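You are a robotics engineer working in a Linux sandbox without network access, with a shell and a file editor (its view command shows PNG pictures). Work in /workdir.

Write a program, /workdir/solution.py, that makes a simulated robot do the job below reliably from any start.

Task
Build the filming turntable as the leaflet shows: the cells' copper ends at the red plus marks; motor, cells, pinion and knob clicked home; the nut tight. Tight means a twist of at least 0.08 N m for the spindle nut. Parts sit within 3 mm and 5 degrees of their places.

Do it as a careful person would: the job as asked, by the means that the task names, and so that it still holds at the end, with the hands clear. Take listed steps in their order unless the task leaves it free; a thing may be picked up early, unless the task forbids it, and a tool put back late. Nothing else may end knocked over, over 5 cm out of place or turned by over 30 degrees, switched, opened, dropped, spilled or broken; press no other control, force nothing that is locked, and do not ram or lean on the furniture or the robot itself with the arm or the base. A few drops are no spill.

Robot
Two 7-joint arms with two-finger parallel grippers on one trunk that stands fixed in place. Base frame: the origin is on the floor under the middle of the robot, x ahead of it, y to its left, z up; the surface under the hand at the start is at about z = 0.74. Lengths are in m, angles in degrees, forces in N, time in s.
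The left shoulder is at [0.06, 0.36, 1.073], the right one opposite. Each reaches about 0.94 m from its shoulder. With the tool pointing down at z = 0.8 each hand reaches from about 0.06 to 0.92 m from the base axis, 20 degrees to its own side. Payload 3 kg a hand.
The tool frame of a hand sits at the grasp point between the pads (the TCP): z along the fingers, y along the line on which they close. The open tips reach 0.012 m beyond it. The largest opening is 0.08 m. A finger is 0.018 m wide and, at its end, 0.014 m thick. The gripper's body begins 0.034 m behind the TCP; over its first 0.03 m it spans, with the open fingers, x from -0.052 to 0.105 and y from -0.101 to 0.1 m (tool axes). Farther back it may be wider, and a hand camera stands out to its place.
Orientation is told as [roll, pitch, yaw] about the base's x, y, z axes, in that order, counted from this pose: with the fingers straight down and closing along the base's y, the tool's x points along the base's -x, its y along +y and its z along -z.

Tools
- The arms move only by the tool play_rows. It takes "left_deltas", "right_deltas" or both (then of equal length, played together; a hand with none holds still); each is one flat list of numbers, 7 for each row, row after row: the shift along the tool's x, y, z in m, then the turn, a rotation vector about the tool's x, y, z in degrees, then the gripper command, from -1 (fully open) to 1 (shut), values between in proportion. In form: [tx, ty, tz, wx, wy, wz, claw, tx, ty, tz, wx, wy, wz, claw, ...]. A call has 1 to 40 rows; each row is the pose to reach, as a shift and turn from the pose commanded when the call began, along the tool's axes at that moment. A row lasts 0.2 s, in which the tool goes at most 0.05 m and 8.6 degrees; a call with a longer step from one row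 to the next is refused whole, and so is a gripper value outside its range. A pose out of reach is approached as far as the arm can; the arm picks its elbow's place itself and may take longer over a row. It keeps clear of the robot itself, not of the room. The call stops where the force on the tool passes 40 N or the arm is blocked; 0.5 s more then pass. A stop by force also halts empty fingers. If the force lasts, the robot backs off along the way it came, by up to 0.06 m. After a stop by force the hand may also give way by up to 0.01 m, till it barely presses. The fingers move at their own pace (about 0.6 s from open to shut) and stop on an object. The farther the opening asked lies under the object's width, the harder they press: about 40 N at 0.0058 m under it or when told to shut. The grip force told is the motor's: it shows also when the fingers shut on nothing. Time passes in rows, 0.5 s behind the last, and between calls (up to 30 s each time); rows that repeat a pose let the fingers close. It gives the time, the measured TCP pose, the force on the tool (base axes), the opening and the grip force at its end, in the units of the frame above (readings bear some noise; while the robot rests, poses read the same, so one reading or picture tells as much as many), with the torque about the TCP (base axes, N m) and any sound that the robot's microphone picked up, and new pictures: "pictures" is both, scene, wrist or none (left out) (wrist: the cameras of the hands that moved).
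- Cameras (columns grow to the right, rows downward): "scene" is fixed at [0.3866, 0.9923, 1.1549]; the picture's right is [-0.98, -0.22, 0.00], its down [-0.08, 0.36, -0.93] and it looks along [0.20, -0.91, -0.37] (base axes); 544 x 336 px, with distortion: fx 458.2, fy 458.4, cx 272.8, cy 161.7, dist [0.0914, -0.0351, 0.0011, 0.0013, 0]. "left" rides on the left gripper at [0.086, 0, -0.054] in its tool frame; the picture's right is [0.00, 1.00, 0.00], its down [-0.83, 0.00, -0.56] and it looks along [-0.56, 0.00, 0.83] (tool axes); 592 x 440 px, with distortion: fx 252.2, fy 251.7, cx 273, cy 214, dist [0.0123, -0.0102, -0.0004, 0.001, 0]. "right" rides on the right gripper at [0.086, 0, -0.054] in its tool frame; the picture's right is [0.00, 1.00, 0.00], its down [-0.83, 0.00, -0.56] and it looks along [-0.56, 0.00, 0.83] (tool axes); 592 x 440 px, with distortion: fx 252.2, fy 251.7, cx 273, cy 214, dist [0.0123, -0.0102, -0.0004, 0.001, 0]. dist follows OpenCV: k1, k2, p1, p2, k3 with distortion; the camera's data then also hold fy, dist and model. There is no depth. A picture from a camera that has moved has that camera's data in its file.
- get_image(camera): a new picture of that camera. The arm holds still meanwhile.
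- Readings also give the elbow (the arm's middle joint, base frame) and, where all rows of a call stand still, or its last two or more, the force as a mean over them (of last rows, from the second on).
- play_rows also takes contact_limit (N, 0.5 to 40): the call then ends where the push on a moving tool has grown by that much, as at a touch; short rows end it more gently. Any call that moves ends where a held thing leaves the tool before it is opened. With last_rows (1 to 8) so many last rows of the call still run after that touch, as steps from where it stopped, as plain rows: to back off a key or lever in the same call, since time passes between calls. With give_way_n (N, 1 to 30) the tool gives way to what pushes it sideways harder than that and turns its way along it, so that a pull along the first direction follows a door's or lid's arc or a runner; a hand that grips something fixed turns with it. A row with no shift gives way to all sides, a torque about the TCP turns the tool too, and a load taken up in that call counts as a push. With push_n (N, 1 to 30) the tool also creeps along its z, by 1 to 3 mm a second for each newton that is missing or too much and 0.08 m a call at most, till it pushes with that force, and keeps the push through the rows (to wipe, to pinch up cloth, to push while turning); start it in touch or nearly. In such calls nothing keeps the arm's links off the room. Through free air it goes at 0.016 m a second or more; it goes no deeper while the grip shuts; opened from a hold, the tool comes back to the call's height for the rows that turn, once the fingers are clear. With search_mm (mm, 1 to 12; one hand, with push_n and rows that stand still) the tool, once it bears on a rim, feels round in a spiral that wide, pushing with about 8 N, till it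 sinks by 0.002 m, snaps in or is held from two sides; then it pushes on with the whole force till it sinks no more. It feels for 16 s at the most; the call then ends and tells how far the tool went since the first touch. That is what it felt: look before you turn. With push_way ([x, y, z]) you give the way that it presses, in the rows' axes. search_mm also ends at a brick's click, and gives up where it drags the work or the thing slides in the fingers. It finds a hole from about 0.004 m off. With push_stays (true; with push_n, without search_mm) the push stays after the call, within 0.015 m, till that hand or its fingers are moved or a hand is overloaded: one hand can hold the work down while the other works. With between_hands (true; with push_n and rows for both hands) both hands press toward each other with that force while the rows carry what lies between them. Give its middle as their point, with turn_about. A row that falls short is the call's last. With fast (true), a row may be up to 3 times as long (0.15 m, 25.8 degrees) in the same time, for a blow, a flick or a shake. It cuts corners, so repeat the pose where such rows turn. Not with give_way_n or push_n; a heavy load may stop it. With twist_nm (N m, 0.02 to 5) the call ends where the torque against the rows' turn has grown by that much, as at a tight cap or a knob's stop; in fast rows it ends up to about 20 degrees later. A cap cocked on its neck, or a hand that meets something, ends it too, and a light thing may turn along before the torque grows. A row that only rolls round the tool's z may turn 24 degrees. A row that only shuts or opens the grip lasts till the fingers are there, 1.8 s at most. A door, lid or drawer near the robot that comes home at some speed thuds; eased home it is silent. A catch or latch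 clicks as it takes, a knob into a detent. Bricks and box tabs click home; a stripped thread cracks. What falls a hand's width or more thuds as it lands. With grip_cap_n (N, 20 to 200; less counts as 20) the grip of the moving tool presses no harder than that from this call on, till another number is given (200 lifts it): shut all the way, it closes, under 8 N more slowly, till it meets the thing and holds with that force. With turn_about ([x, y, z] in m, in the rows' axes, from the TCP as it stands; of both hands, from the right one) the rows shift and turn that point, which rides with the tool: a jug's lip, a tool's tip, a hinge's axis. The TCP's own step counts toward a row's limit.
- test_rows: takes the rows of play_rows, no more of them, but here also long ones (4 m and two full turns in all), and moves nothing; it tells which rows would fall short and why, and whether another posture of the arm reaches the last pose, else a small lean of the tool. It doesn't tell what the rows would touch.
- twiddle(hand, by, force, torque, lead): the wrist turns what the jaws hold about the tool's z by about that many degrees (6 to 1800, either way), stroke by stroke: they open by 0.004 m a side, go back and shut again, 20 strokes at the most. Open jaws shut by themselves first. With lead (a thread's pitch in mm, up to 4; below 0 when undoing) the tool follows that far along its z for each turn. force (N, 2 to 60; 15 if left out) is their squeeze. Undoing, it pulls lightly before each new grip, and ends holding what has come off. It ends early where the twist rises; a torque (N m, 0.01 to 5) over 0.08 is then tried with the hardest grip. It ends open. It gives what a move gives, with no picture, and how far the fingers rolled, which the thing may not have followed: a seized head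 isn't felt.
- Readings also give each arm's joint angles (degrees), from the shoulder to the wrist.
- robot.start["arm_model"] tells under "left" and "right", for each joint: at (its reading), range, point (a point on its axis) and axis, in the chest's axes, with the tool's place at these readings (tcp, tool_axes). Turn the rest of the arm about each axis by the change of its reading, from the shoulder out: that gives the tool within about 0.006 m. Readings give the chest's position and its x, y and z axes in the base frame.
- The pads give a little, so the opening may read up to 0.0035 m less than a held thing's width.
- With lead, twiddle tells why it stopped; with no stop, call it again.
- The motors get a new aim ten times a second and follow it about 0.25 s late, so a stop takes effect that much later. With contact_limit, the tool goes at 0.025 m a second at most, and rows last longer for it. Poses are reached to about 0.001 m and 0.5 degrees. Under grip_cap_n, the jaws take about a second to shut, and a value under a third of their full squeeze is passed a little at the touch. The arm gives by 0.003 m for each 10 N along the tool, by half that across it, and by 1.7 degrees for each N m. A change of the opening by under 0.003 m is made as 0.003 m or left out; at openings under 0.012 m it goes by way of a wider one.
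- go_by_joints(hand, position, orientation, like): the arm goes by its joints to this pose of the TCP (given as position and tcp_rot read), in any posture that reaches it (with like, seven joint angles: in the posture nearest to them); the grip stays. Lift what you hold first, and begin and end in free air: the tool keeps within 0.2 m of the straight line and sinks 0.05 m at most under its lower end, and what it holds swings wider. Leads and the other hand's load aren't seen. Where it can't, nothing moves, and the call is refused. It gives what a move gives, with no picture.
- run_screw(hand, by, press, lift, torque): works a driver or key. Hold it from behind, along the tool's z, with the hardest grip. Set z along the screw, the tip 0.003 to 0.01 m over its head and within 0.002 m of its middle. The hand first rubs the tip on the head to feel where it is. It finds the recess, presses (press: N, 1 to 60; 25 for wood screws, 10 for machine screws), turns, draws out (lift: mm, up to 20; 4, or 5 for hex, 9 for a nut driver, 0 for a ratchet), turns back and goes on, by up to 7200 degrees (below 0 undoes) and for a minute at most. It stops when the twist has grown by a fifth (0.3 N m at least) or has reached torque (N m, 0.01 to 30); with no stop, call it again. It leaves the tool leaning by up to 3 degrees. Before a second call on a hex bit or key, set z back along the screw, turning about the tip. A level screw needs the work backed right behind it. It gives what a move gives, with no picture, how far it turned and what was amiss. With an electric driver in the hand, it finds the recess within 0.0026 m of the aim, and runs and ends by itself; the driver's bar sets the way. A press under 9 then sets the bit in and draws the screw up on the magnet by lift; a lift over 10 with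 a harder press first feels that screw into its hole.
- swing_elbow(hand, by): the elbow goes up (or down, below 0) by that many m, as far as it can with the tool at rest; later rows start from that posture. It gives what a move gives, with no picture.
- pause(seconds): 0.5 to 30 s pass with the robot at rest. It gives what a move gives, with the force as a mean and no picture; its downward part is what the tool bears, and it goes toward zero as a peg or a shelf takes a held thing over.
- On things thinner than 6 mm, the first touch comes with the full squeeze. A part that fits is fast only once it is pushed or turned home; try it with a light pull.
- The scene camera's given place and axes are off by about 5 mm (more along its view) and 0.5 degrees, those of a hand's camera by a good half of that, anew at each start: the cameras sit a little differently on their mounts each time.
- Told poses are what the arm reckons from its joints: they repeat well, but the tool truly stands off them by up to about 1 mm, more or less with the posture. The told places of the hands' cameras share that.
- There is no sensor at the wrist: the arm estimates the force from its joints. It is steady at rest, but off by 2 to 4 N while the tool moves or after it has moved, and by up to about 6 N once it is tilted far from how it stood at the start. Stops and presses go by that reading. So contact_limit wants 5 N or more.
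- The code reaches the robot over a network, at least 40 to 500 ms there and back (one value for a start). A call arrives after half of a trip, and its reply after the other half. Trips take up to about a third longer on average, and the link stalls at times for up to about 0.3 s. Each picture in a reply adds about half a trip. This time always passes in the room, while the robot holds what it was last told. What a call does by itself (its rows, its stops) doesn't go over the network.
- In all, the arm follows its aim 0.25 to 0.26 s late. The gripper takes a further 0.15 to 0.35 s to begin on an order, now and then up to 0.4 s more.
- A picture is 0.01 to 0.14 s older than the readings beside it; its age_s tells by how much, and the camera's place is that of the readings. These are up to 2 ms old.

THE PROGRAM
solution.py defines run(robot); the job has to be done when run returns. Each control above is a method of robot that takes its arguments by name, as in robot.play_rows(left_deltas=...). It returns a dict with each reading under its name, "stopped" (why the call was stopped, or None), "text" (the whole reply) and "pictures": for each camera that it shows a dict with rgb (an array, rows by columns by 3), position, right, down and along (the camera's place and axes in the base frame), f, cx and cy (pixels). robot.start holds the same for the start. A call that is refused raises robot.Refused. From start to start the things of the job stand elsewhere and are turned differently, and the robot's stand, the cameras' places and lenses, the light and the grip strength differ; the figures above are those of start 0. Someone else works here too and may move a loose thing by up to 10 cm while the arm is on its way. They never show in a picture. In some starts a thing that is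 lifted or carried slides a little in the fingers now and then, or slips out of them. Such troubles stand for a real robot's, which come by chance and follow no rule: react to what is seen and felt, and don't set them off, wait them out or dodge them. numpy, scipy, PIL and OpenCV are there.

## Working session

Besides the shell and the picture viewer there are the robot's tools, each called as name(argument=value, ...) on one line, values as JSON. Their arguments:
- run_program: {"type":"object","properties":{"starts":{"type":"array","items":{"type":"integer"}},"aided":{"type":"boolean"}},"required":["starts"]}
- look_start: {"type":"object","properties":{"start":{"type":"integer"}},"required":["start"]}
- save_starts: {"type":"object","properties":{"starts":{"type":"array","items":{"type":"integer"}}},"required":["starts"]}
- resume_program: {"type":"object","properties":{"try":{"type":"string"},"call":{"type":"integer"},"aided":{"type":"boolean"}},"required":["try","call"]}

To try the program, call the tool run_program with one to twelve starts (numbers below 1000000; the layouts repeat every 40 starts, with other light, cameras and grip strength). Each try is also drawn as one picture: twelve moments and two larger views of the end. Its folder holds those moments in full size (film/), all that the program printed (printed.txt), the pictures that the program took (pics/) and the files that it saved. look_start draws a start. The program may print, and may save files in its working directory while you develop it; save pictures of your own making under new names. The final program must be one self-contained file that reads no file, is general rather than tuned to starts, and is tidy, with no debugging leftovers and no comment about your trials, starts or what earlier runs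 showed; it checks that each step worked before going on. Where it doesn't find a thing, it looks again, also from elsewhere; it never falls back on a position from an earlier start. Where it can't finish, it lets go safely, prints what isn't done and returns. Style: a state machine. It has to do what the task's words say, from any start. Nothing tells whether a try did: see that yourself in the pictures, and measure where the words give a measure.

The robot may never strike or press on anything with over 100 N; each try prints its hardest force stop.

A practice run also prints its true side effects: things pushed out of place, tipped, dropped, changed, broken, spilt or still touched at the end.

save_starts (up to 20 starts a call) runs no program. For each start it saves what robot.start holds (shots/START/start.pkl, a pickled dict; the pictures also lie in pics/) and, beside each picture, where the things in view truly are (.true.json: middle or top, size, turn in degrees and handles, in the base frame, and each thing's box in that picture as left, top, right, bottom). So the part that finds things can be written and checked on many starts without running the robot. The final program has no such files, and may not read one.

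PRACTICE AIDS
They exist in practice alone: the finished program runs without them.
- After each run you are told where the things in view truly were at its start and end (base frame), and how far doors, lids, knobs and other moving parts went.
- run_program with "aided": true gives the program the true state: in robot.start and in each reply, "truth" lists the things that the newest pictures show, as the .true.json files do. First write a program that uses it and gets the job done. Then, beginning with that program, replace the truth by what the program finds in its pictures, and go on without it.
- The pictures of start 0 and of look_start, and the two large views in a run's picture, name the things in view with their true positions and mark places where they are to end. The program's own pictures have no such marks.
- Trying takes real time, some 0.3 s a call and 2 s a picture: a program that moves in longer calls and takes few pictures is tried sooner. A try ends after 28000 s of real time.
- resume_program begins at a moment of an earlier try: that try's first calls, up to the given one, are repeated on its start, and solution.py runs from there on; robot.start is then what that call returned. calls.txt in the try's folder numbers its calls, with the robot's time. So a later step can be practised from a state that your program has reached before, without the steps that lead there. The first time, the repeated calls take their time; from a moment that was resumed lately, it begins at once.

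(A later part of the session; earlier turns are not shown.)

View /workdir/tmp/a.png

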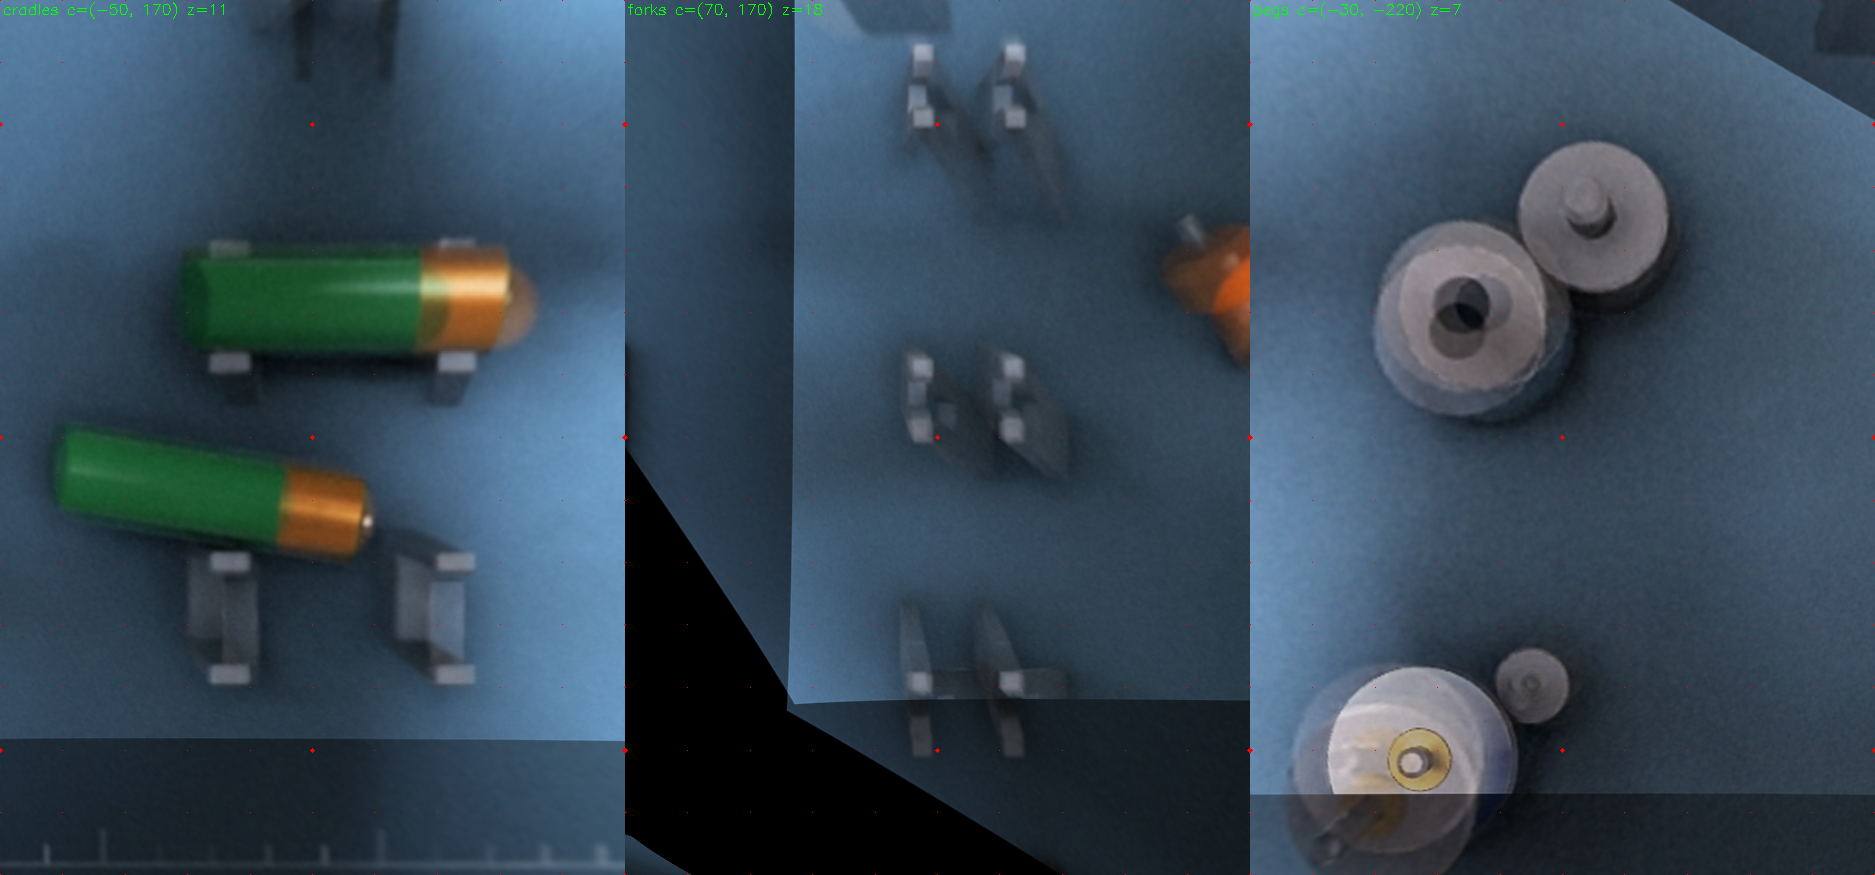

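View /workdir/tmp/b.png

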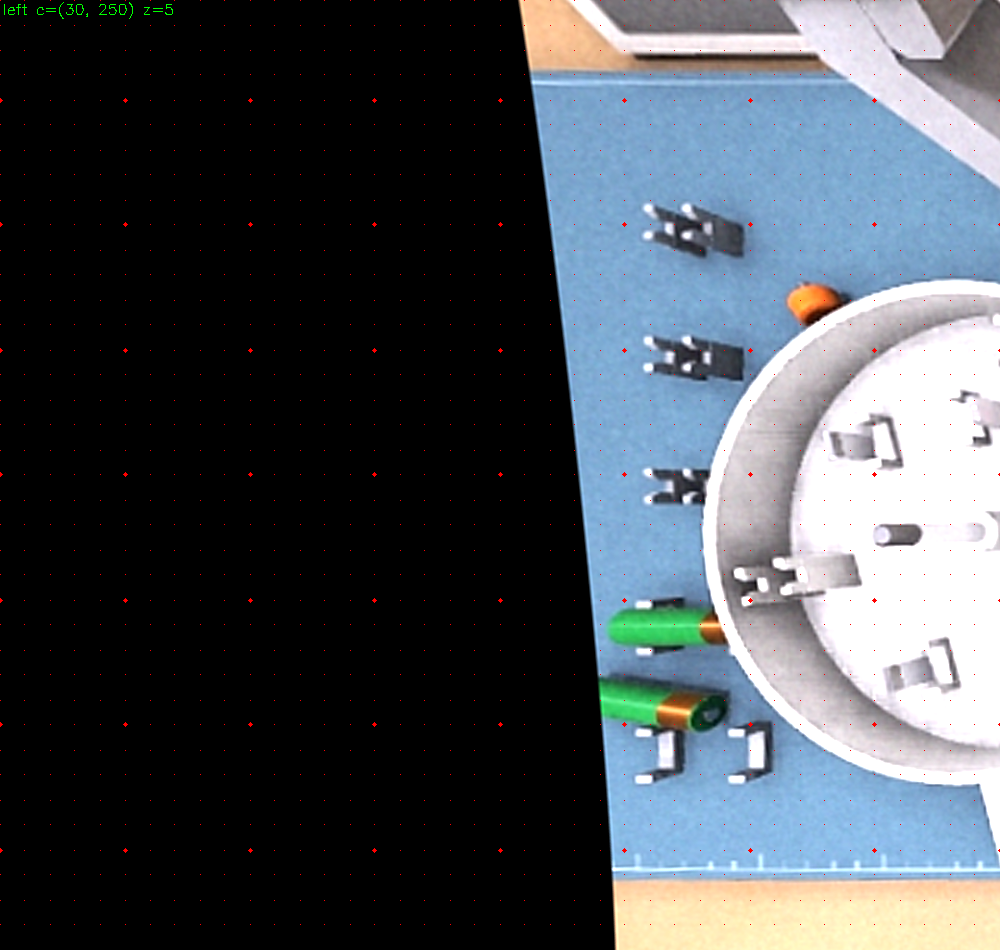

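```bash
cd /workdir
mkdir -p src; cat > src/10_geometry.py <<'E'
"""Builds the filming turntable from the kit, in the order of its leaflet.

The hand cameras find the housing, the board and the parts by fitting solid models to the
pictures. A state machine then takes each part through: look, pick, carry, seat, check.
Lengths are in millimetres and angles in degrees; frames are 4 x 4 matrices.
"""
import itertools
from dataclasses import dataclass, field

import cv2
import numpy as np
from scipy.spatial.transform import Rotation

X, Y, Z = np.eye(3)
TABLE_Z = 740.0
BOARD_THICKNESS = 8.0


# ---------------------------------------------------------------------------------------------
# Frames
# ---------------------------------------------------------------------------------------------

def unit(v):
    return v / np.maximum(np.linalg.norm(v, axis=-1, keepdims=True), 1e-12)


def turn(vector):
    """Rotation matrix of a rotation vector in degrees."""
    return cv2.Rodrigues(np.radians(np.asarray(vector, float)))[0]


def turn_vector(rotation):
    return Rotation.from_matrix(rotation).as_rotvec(degrees=True)


def angle_between(a, b):
    return float(np.degrees(np.arccos(np.clip(unit(a) @ unit(b), -1, 1))))


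def swing(a, b):
    """The shortest rotation that takes direction a to direction b."""
    axis = np.cross(a, b)
    if np.linalg.norm(axis) < 1e-9:
        axis = np.cross(a, X if abs(unit(a)[0]) < 0.9 else Y)
    return turn(unit(axis) * angle_between(a, b))


def frame(place=(0, 0, 0), rotation=None):
    result = np.eye(4)
    result[:3, 3] = place
    if rotation is not None:
        result[:3, :3] = rotation
    return result


def level_frame(x, y, z, yaw=0.0):
    return frame((x, y, z), turn(Z * yaw))


def axis_frame(place, axis):
    """A frame for a round thing: its z is the given axis."""
    return frame(place, swing(Z, axis))


def inverse(pose):
    return frame(-pose[:3, :3].T @ pose[:3, 3], pose[:3, :3].T)


def carry(pose, points):
    return np.asarray(points, float) @ pose[:3, :3].T + pose[:3, 3]


def shifted(pose, shift):
    return frame(pose[:3, 3] + shift, pose[:3, :3])


def heading(vector):
    return float(np.degrees(np.arctan2(vector[1], vector[0])))


def wrap(angle, middle=0.0):
    return (angle - middle + 180) % 360 - 180 + middle


def ramp(value, low, high):
    """0 at low, 1 at high, and linear in between."""
    return np.clip((value - low) / (high - low), 0, 1)


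# ---------------------------------------------------------------------------------------------
# Solids: what a camera sees of them and how far things are from them
# ---------------------------------------------------------------------------------------------

SKIN = 0.15


def midpoints(half, spacing):
    count = max(1, int(round(2 * half / spacing)))
    return (np.arange(count) + 0.5) * 2 * half / count - half, 2 * half / count


def slab(origin, rays, half):
    rays = np.where(np.abs(rays) < 1e-9, 1e-9, rays)
    a, b = (-half - origin) / rays, (half - origin) / rays
    return np.minimum(a, b), np.maximum(a, b)


class Round:
    """A cylinder or tube along z, with the paint of its side and of its ends."""

    def __init__(self, radius, low, high, side='grey', ends=None, bore=0.0, at=(0, 0)):
        self.pose = frame((*at, (low + high) / 2))
        self.radius, self.bore, self.half = radius, bore, (high - low) / 2
        self.side, self.ends = side, ends or side

    @staticmethod
    def ring(radius, spacing):
        count = max(10, int(2 * np.pi * radius / spacing))
        angle = 2 * np.pi * (np.arange(count) + 0.5) / count
        return np.column_stack([np.cos(angle), np.sin(angle), 0 * angle]), 2 * np.pi * radius / count

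    def creases(self, spacing):
        """Points on the sharp edges, and the piece of edge that each stands for."""
        for radius in filter(None, (self.radius, self.bore)):
            out, step = self.ring(radius, spacing)
            for z in (-self.half, self.half):
                yield out * radius + Z * z, np.cross(Z, out) * step

    def outline(self, eye, spacing):
        """The same for the two lines along which the side turns away from the eye."""
        far = np.hypot(eye[0], eye[1])
        if far > self.radius:
            heights, step = midpoints(self.half, spacing)
            for sign in (-1, 1):
                angle = np.arctan2(eye[1], eye[0]) + sign * np.arccos(self.radius / far)
                foot = self.radius * np.array([np.cos(angle), np.sin(angle), 0])
                yield foot + heights[:, None] * Z, np.tile(Z * step, (len(heights), 1))

    def faces(self, spacing):
        """Points on the surface, the area vector of each, and their paint."""
        out, step = self.ring(self.radius, spacing)
        heights, rise = midpoints(self.half, spacing)
        for z in heights:
            yield out * self.radius + Z * z, out * step * rise, self.side
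        radii, width = midpoints((self.radius - self.bore) / 2, spacing)
        for radius in radii + (self.radius + self.bore) / 2:
            out, step = self.ring(radius, spacing)
            for sign in (-1, 1):
                yield out * radius + Z * sign * self.half, 0 * out + Z * sign * step * width, self.ends

    def hit(self, origin, rays):
        a = np.maximum(rays[:, 0] ** 2 + rays[:, 1] ** 2, 1e-12)
        b = rays[:, :2] @ origin[:2]

        def crossing(radius):
            root = b * b - a * (origin[:2] @ origin[:2] - radius * radius)
            width = np.sqrt(np.maximum(root, 0))
            return np.where(root > 0, (-b - width) / a, np.inf), (-b + width) / a

        near, far = slab(origin[2], rays[:, 2], max(self.half - SKIN, 0.01))
        enter, leave = crossing(self.radius - SKIN)
        near, far = np.maximum(near, enter), np.minimum(far, leave)
        if self.bore:
            enter, leave = crossing(self.bore + SKIN)
            near = np.where((near > enter) & (near < leave), leave, near)
        return np.where((near < far) & (near > 0), near, np.inf)

    def distance(self, points):
        radius = np.hypot(points[..., 0], points[..., 1])
        across = np.maximum(radius - self.radius, self.bore - radius if self.bore else -np.inf)
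        along = np.abs(points[..., 2]) - self.half
        outside = np.hypot(np.maximum(across, 0), np.maximum(along, 0))
        return outside + np.minimum(np.maximum(across, along), 0)


class Block:
    """A box, given by its extent along x, y and z in a frame."""

    def __init__(self, xs, ys, zs, paint='grey', within=None):
        extent = np.array([xs, ys, zs], float)
        self.pose = (np.eye(4) if within is None else within) @ frame(extent.mean(axis=1))
        self.half, self.paint = np.abs(extent[:, 1] - extent[:, 0]) / 2, paint
        self.corners = self.half * np.array(list(itertools.product((-1, 1), repeat=3)))

    def creases(self, spacing):
        for k, axis in enumerate((X, Y, Z)):
            places, step = midpoints(self.half[k], spacing)
            for corner in self.corners[self.corners[:, k] > 0] * (1 - axis):
                yield corner + places[:, None] * axis, np.tile(axis * step, (len(places), 1))

    def outline(self, eye, spacing):
        return ()

    def faces(self, spacing):
        for k, axis in enumerate((X, Y, Z)):
            us, du = midpoints(self.half[k - 1], spacing)
            vs, dv = midpoints(self.half[k - 2], spacing)
            grid = np.zeros((len(us) * len(vs), 3))
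            grid[:, k - 1], grid[:, k - 2] = np.repeat(us, len(vs)), np.tile(vs, len(us))
            for sign in (-1, 1):
                yield grid + sign * self.half * axis, 0 * grid + sign * axis * du * dv, self.paint

    def hit(self, origin, rays):
        near, far = slab(origin, rays, np.maximum(self.half - SKIN, 0.01))
        near, far = near.max(axis=1), far.min(axis=1)
        return np.where((near < far) & (near > 0), near, np.inf)

    def distance(self, points):
        over = np.abs(points) - self.half
        return np.linalg.norm(np.maximum(over, 0), axis=-1) + np.minimum(over.max(axis=-1), 0)


class Shape:
    """A rigid thing made of cylinders and boxes."""

    def __init__(self, solids, spacing=1.5, patch=2.5):
        self.solids, self.spacing = solids, spacing
        self.inward = [inverse(solid.pose) for solid in solids]
        self.points, self.pieces = self._gather((s, c) for s in solids for c in s.creases(spacing))
        faces = [(s, f) for s in solids for f in s.faces(patch)]
        spots, areas = self._gather((s, f[:2]) for s, f in faces)
        paints = np.concatenate([[f[2]] * len(f[0]) for _, f in faces])
        bare = self.distance(spots + 0.05 * unit(areas)) > 0
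        self.spots, self.areas, self.paints = spots[bare], areas[bare], paints[bare]
        self.size = float(np.linalg.norm(self.points, axis=1).max())

    @staticmethod
    def _gather(items):
        moved = [(carry(s.pose, p), v @ s.pose[:3, :3].T) for s, (p, v) in items]
        return tuple(np.concatenate([m[k] for m in moved] + [np.empty((0, 3))]) for k in (0, 1))

    def hides(self, eye, points):
        """Which of the points the shape covers, as seen from the eye."""
        reach = np.linalg.norm(points - eye, axis=1)
        rays = (points - eye) / reach[:, None]
        first = np.full(len(points), np.inf)
        for solid, inward in zip(self.solids, self.inward):
            first = np.minimum(first, solid.hit(carry(inward, eye), rays @ inward[:3, :3].T))
        return first < reach - 0.1

    def edges(self, eye):
        """The edges that the eye sees: points, and the piece of edge at each."""
        points, pieces = self._gather(
            (solid, line) for solid, inward in zip(self.solids, self.inward)
            for line in solid.outline(carry(inward, eye), self.spacing))
        points, pieces = np.vstack([self.points, points]), np.vstack([self.pieces, pieces])
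        seen = ~self.hides(eye, points)
        return points[seen], pieces[seen]

    def surface(self, eye):
        """The surface that the eye sees: points, the solid angle of each, and their paint."""
        sight = eye - self.spots
        angle = np.sum(self.areas * sight, axis=1) / np.linalg.norm(sight, axis=1) ** 3
        seen = np.flatnonzero(angle > 0)
        seen = seen[~self.hides(eye, self.spots[seen])]
        return self.spots[seen], angle[seen], self.paints[seen]

    def distance(self, points):
        return np.min([solid.distance(carry(inward, points))
                       for solid, inward in zip(self.solids, self.inward)], axis=0)


E
cat > src/20_kit.py <<'E'
# ---------------------------------------------------------------------------------------------
# The kit and the hand
# ---------------------------------------------------------------------------------------------

def cradle(x, y, floor):
    """Two U-shaped saddles for a cell that lies along y."""
    for dy in (-18, 18):
        ys = (y + dy - 3, y + dy + 3)
        yield Block((x - 7.6, x + 7.6), ys, (floor, floor + 4))
        for sign in (-1, 1):
            yield Block((x + sign * 7.6, x + sign * 10.6), ys, (floor, floor + 11))


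def fork(within, floor, top):
    """Two slotted plates for a roller whose axle lies along y."""
    for sign in (-1, 1):
        ys = (sign * 5.9, sign * 8.9)
        yield Block((-2.5, 2.5), ys, (floor, top - 7), within=within)
        for side in (-1, 1):
            yield Block((side * 2.5, side * 6.6), ys, (floor, top), within=within)


FORKS = [level_frame(0, 0, 0, yaw) @ frame((0, 70, 0)) for yaw in (-120, 120, 0)]
PLUS_MARKS = [(45, -19), (-45, -19)]
POST = (18.8, -39.1)

HOUSING = Shape(
    [Round(90, 0, 34, bore=86), Round(86, 0, 6),
     Round(8, 6, 24), Round(4, 24, 65),
     Round(16.6, 6, 12.5, bore=14.3, at=(0, -52)),
     Round(5, 6, 24, at=POST), Round(2, 24, 38, at=POST),
     Block((-126, -88), (-21, 21), (0, 22)), Round(3, 22, 30, at=(-108, 0))]
    + [s for x in (45, -45) for s in cradle(x, 18, 6)]
    + [Block((x - 5, x + 5), ys, (6, 23)) for x in (45, -45) for ys in ((-10.5, -7), (43, 46.5))]
    + [s for place in FORKS for s in fork(place, 6, 35)]
    + [Block((x - a, x + a), (y - b, y + b), (6, 6.3), 'red')
       for x, y in PLUS_MARKS for a, b in ((4, 0.8), (0.8, 4))],
    spacing=2.5, patch=6)

SLAB = Shape([Block((-165, 165), (-400, 400), (-BOARD_THICKNESS, 0), 'board')], spacing=5, patch=40)
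HOLDERS = Shape(
    [s for x in (-60, -110) for s in cradle(x, 165, 0)]
    + [s for x in (-5, 45, 95) for s in fork(frame((x, 165, 0)), 0, 19)]
    + [Round(12, 0, 7, at=(-25, -225)), Round(3.5, 7, 11, at=(-25, -225)),
       Round(6, 0, 7, at=(-100, -215)), Round(1.5, 7, 11, at=(-100, -215)),
       Round(5, 0, 7, at=(-35, -150)), Round(1.5, 7, 11, at=(-35, -150))],
    spacing=2, patch=4)
LEAFLET = Shape([Block((-2, 2), (-210, 210), (0, 326), within=frame(rotation=turn(Y * 36)))],
                spacing=6, patch=12)

MOTOR = Shape([Round(13.7, -13, -5.5), Round(13.7, -5.5, 0.5, 'blue'), Round(13.7, 0.5, 3.8),
               Round(4.3, 3.8, 5, 'brass'), Round(2, 5, 13)])
CELL = Shape([Round(7.1, -24, 11, 'green'), Round(7.1, 11, 24, 'copper', 'green')])
PINION = Shape([Round(9, -4.5, 4.5, 'brass', bore=2.3)], patch=2)
SMALL_GEAR = Shape([Round(14.3, -6, 0, 'red', bore=2.3), Round(6, 0, 6, 'red', bore=2.3)])
LARGE_GEAR = Shape([Round(30.2, -7, -1, 'blue', bore=4.4), Round(12, -1, 7, 'blue', bore=4.4)],
                   spacing=2, patch=4)
ROLLER = Shape([Round(8, -5, 5, 'orange'), Round(2, -11, -5), Round(2, 5, 11)], spacing=1.2, patch=2)
KNOB = Shape([Round(11, -8, 7.5, 'black'), Round(8, 7.5, 8)])
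PLATTER = Shape([Round(92, -8, -3, 'black', bore=4.4), Round(17, -3, 8, bore=4.4)], spacing=3, patch=8)
NUT = Shape([Round(13, -6.5, 6.5, bore=4.3)])
PLINTH = Shape([Round(28, -16, 16)], spacing=2.5, patch=5)

FINGER_TIP = 12.0
HAND_BODY = Shape([Block((-20, 20), (-101, 101), (-60, -34)), Block((-30, 30), (-103, 103), (-110, -60)),
                   Block((-53, -30), (-18, 18), (-85, -45)), Block((73, 111), (-16, 16), (-84, -46))],
                  spacing=5, patch=12)
FINGER = Shape([Block((-9, 9), (0, 14.5), (-7, FINGER_TIP)), Block((-9.5, 9.5), (8, 20), (-15, -7)),
                Block((-10.5, 10.5), (10, 26.5), (-34, -15))], spacing=2, patch=4)


def hand_things(tool, opening):
    """The hand as a list of (shape, pose)."""
    return [(HAND_BODY, tool)] + [(FINGER, tool @ level_frame(0, 0, 0, yaw) @ frame(Y * opening / 2))
                                  for yaw in (0, 180)]


E
cat > src/40_arm.py <<'E'
# ---------------------------------------------------------------------------------------------
# The arms
# ---------------------------------------------------------------------------------------------

FINGERS_DOWN = np.diag([-1.0, 1.0, -1.0])
FULL_OPENING = 80.0
TRAVEL_Z = 875.0
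CAMERA_PLACE = np.array([86.0, 0, -54])
CAMERA_ALONG = np.array([-0.5625, 0, 0.8268])


def hand_rotation(yaw, pitch=0.0):
    """Fingers down; the camera looks toward the yaw, and a positive pitch raises it."""
    return turn(Z * yaw) @ turn(Y * pitch) @ FINGERS_DOWN


def looking_pose(target, distance, yaw, pitch=0.0):
    rotation = hand_rotation(yaw, pitch)
    return frame(target - rotation @ (CAMERA_ALONG * distance + CAMERA_PLACE), rotation)


class Arm:
    """One arm with its hand and camera. It keeps track of the pose that was last commanded."""

    def __init__(self, robot, side):
        self.robot, self.side = robot, side
        self.sign = 1 if side == 'left' else -1
        model = robot.start['arm_model'][side]
        self.shoulder = 1000 * (np.array(robot.start['chest position']) + model['point'][0])
        self.lens = Lens()
        self.read(robot.start)
        self.aim, self.aim_readings = self.tool, 1
        self.asked_opening = min(self.opening, FULL_OPENING)

    def read(self, reply):
        angles = reply[self.side + '_tcp_rot']
        rotation = Rotation.from_euler('xyz', angles, degrees=True).as_matrix() @ FINGERS_DOWN
        self.tool = frame(1000 * np.array(reply[self.side + '_position']), rotation)
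        self.opening = 1000 * reply[self.side + '_gripper_width']
        self.force = np.array(reply.get(self.side + '_mean force') or reply[self.side + '_ft_force'])
        self.text, self.stopped = reply['text'], reply['stopped']

    def call(self, name, **arguments):
        reply = getattr(self.robot, name)(**arguments)
        self.read(reply)
        return reply

    def forget_aim(self):
        self.aim, self.aim_readings = self.tool, 0

    def split(self, pose):
        """A pose as place, lean (a rotation vector) and yaw within the wrist's travel."""
        lean = swing(-Z, pose[:3, 2])
        yaw = heading(-(lean.T @ pose[:3, 0]))
        middle = heading(pose[:3, 3] - self.shoulder) - 45 * self.sign
        return np.r_[pose[:3, 3], turn_vector(lean), wrap(yaw, middle)]

    def strain(self, pose):
        """Below 1 where the arm reaches the pose with room to spare; lower is easier."""
        span = pose[:3, 3] - 207 * pose[:3, 2] - self.shoulder
        along = span @ pose[:3, 2]
        stretch = np.hypot(np.sqrt(span @ span - along * along) - 88, along)
        middle = heading(pose[:3, 3] - self.shoulder) - 45 * self.sign
        twist = abs(self.split(pose)[6] - middle)
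        return max((stretch - 560) / 150, (420 - stretch) / 130, (twist - 70) / 70, 0)

    def path(self, poses, step, turn_step):
        """Poses, a row apart, from the aim through the given ones."""
        last = self.split(self.aim)
        for pose in poses:
            goal = self.split(pose)
            change = goal - last
            count = max(1, np.linalg.norm(change[:3]) / step,
                        (np.linalg.norm(change[3:6]) + abs(change[6])) / turn_step)
            for share in np.linspace(0, 1, int(np.ceil(count)) + 1)[1:]:
                state = last + share * change
                yield frame(state[:3], turn(state[3:6]) @ hand_rotation(state[6]))
            last = goal

    def play(self, poses, **options):
        """One call of rows. False if it was stopped or fell short."""
        back, rows = inverse(self.aim), []
        for pose in poses:
            relative = back @ pose
            rows += [*relative[:3, 3] / 1000, *turn_vector(relative[:3, :3]),
                     1 - 2 * self.asked_opening / FULL_OPENING]
        self.call('play_rows', **{self.side + '_deltas': [float(v) for v in rows]}, **options)
        if self.stopped or 'out of reach' in self.text or 'push_n' in options:
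            self.forget_aim()
            return not self.stopped and 'out of reach' not in self.text
        self.aim = poses[-1]
        return True

    def move(self, *poses, opening=None, step=40.0, **options):
        """Goes through the poses in straight lines. False if it didn't get there."""
        if opening is not None:
            self.asked_opening = float(np.clip(opening, 0, FULL_OPENING))
        rows = list(self.path(poses, step, 8.0)) + [poses[-1]]
        size = 20 if abs(self.split(poses[-1])[6] - self.split(self.aim)[6]) > 130 else 40
        for first in range(0, len(rows), size):
            if not self.play(rows[first:first + size], **options):
                return False
        self.aim_readings += 1
        error = self.tool[:3, 3] - self.aim[:3, 3]
        if np.linalg.norm(error) > 2:
            self.aim_readings = 1
        share = 1 / min(self.aim_readings, 8)
        off = turn(share * turn_vector(self.tool[:3, :3] @ self.aim[:3, :3].T))
        self.aim = frame(self.aim[:3, 3] + share * error, off @ self.aim[:3, :3])
        return True

    def travel(self, pose, height=TRAVEL_Z, **options):
        """Goes up, across and down."""
        def raised(p):
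            return shifted(p, Z * max(0.0, height - p[2, 3]))
        return self.move(raised(self.aim), raised(pose), pose, **options)

    def set_opening(self, opening):
        self.asked_opening = float(np.clip(opening, 0, FULL_OPENING))
        self.play([self.aim] * 4)

    def park(self):
        self.travel(frame((330, 560 * self.sign, 1000), hand_rotation(0)))

    def look(self):
        picture = self.robot.get_image(camera=self.side)['pictures'][self.side]
        return View(picture, self.lens, self.tool, self.opening)


E
cat > src/30_vision.py <<'E'
class Lens: pass
class View:
    def __init__(self, picture, lens, tool, opening):
        self.raw=dict(picture=picture,tool=tool,opening=opening)
E
cat > dev/collect.py <<'E'
import pickle
NAMES={'gear motor':'motor','green cell':'cell','brass pinion':'pinion','small gear':'small gear','large gear':'large gear','orange roller':'roller','speed knob':'knob','black platter':'platter','spindle nut':'nut','display plinth':'plinth'}
def run(robot):
    arms={s:Arm(robot,s) for s in ('left','right')}
    data=[]; truth={}
    def shot(arm,tag):
        r=robot.get_image(camera=arm.side)
        data.append(dict(tag=tag,side=arm.side,picture=r['pictures'][arm.side],tool=arm.tool,opening=arm.opening,truth=r['truth']))
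        return r['truth']
    seen=list(robot.start['truth'])
    for side,other in (('right','left'),('left','right')):
        arm=arms[side]; arms[other].park()
        for y in (330,0):
            arm.travel(frame((540,y*arm.sign,1000),hand_rotation(0,15))); seen=shot(arm,'survey')+seen
        H=np.array([t for t in seen if 'housing' in t['name']][0]['centre'])*1000+[18,0,-20]
        az=heading(H-arm.shoulder)
        for yaw,pitch,d in ((-40,0,190),(20,0,230),(80,20,200),(150,0,190)):
            if not arm.move(looking_pose(H,d,az-arm.sign*yaw,pitch)): print('short',side,yaw,arm.strain(looking_pose(H,d,az-arm.sign*yaw,pitch)))
            shot(arm,'housing')
        for dx,dy in ((50,230),(-70,230)):
            p=looking_pose(H+[dx,dy*arm.sign,0],250,0,12)
            if not arm.travel(p): print('short survey2',arm.strain(p))
            seen=shot(arm,'survey2')+seen
        want=['gear motor','brass pinion','small gear','large gear','speed knob','spindle nut','display plinth'] if side=='right' else ['green cell','orange roller','black platter']
        for n in want:
            done=[]
            for t in seen:
                c=np.array(t['centre'])*1000
                if t['name']!=n or any(np.linalg.norm(c-o)<15 for o in done) or len(done)>={'green cell':2,'orange roller':2}.get(n,1): continue
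                done.append(c); az=heading(c-arm.shoulder)
                for k,dy in enumerate((-40,40)):
                    d=200 if 'platter' in n else 160 if 'plinth' in n else 140
                    for pitch,dd in ((0,0),(-10,15),(-20,40),(-25,90),(-28,150)):
                        p=looking_pose(c,d+dd,az+dy,pitch)
                        if arm.strain(p)<1: break
                    ok=arm.travel(p) if k==0 else arm.move(p)
                    if not ok: print('short',n,arm.strain(p),arm.stopped)
                    shot(arm,(NAMES[n],c))
    pickle.dump(data,open('data.pkl','wb'))
E
cat > dev/build.sh <<'E'
#!/bin/bash
cd /workdir; cat src/*.py "$@" > solution.py; python3 -c "import ast;ast.parse(open('solution.py').read())"
E
chmod +x dev/build.sh; dev/build.sh dev/collect.py; time python3 -c "import solution"; df -h . | tail -1
```

```text
/dev/vda        252G  1.7G   80G   3% /
real	0m0.468s
user	0m0.548s
sys	0m0.046s
```

run_program(starts=[0,7], aided=true)

```text
start 0: the program ran to its end; ended at 141 s after 84 calls; force stops 1, the hardest at 40 N; side effects: none; picture: runs/011_start0/film.png
truly, at the start (base frame, m): small gear middle [0.499, -0.08, 0.746], turned -61.0 degrees; large gear middle [0.775, -0.239, 0.755], turned 156.0 degrees; orange roller middle [0.835, 0.084, 0.756], turned -89.0 degrees; orange roller middle [0.754, 0.226, 0.756], turned -141.0 degrees; orange roller middle [0.798, 0.186, 0.756], turned 147.0 degrees; black platter middle [0.741, 0.424, 0.763], turned -105.0 degrees; display plinth middle [0.804, -0.086, 0.764], turned -52.0 degrees; gear motor middle [0.623, -0.044, 0.761], turned 158.0 degrees; green cell middle [0.522, 0.332, 0.752], turned -176.0 degrees; green cell middle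 [0.645, 0.26, 0.759], turned -90.0 degrees; brass pinion middle [0.67, -0.055, 0.759], turned -90.0 degrees; speed knob middle [0.618, -0.295, 0.756], turned -97.0 degrees; spindle nut middle [0.684, -0.312, 0.751], turned -20.0 degrees; turntable housing middle [0.657, 0.095, 0.78], turned -90.0 degrees; blue kit board middle [0.705, 0.095, 0.753], turned -90.0 degrees; turntable leaflet middle [0.975, 0.095, 0.873], turned -90.0 degrees
truly, at the end (base frame, m): small gear middle [0.499, -0.08, 0.746], turned -61.0 degrees; large gear middle [0.775, -0.239, 0.755], turned 156.0 degrees; orange roller middle [0.754, 0.226, 0.756], turned -141.0 degrees; orange roller middle [0.798, 0.186, 0.756], turned 147.0 degrees; black platter middle [0.741, 0.424, 0.763], turned -105.0 degrees; display plinth middle [0.804, -0.086, 0.764], turned -52.0 degrees; gear motor middle [0.623, -0.044, 0.761], turned 158.0 degrees; green cell middle [0.522, 0.332, 0.752], turned -176.0 degrees; green cell middle [0.645, 0.26, 0.759], turned -90.0 degrees; brass pinion middle [0.67, -0.055, 0.759], turned -90.0 degrees; speed knob middle [0.618, -0.295, 0.756], turned -97.0 degrees; spindle nut middle [0.684, -0.312, 0.751], turned -20.0 degrees; blue kit board middle [0.705, 0.095, 0.753], turned -90.0 degrees; turntable housing middle [0.657, 0.095, 0.78], turned -90.0 degrees; turntable leaflet middle [0.975, 0.095, 0.873], turned -90.0 degrees

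start 7: the program ran to its end; ended at 165 s after 84 calls; force stops 1, the hardest at 40 N; side effects: none; picture: runs/011_start7/film.png
truly, at the start (base frame, m): small gear middle [0.466, -0.254, 0.746], turned 139.0 degrees; large gear middle [0.68, -0.377, 0.755], turned -145.0 degrees; orange roller middle [0.758, 0.04, 0.756], turned -109.0 degrees; orange roller middle [0.764, -0.107, 0.756], turned -89.0 degrees; orange roller middle [0.756, 0.08, 0.756], turned 14.0 degrees; black platter middle [0.665, 0.373, 0.759], turned -166.0 degrees; display plinth middle [0.722, -0.181, 0.764], turned 22.0 degrees; gear motor middle [0.479, 0.149, 0.757], turned -65.0 degrees; green cell middle [0.504, 0.206, 0.755], turned -67.0 degrees; green cell middle [0.603, 0.165, 0.755], turned -179.0 degrees; brass pinion middle [0.62, -0.155, 0.759], turned -90.0 degrees; speed knob middle [0.479, -0.35, 0.752], turned 85.0 degrees; spindle nut middle [0.692, -0.277, 0.754], turned -133.0 degrees; turntable housing middle [0.607, -0.005, 0.78], turned -90.0 degrees; blue kit board middle [0.655, -0.005, 0.753], turned -90.0 degrees; turntable leaflet middle [0.928, 0.01, 0.873], turned -89.0 degrees
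truly, at the end (base frame, m): small gear middle [0.466, -0.254, 0.746], turned 139.0 degrees; large gear middle [0.68, -0.377, 0.755], turned -145.0 degrees; orange roller middle [0.744, -0.042, 0.756], turned -109.0 degrees; orange roller middle [0.764, -0.107, 0.756], turned -89.0 degrees; orange roller middle [0.756, 0.08, 0.756], turned 14.0 degrees; black platter middle [0.665, 0.373, 0.759], turned -166.0 degrees; display plinth middle [0.722, -0.181, 0.764], turned 22.0 degrees; gear motor middle [0.479, 0.149, 0.757], turned -65.0 degrees; green cell middle [0.504, 0.206, 0.755], turned -67.0 degrees; green cell middle [0.603, 0.165, 0.755], turned -179.0 degrees; brass pinion middle [0.62, -0.155, 0.759], turned -90.0 degrees; speed knob middle [0.479, -0.35, 0.752], turned 85.0 degrees; spindle nut middle [0.692, -0.277, 0.754], turned -133.0 degrees; turntable housing middle [0.607, -0.005, 0.78], turned -90.0 degrees; blue kit board middle [0.655, -0.005, 0.753], turned -90.0 degrees; turntable leaflet middle [0.928, 0.01, 0.873], turned -89.0 degrees
```

```bash
cd /workdir; ls; ls src dev runs
```

```text
dev
pics
runs
shots
solution.py
src
start0
tmp
dev:
build.sh
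collect.py
fit0.py
lib0.py
lib1.py
meas.py
tab.py
util.py

runs:
002_start1
004_start0
005_start5
006_start5
007_start5
008_start5
009_start5
010_start5
011_start0
011_start7

src:
10_geometry.py
20_kit.py
30_vision.py
40_arm.py
```

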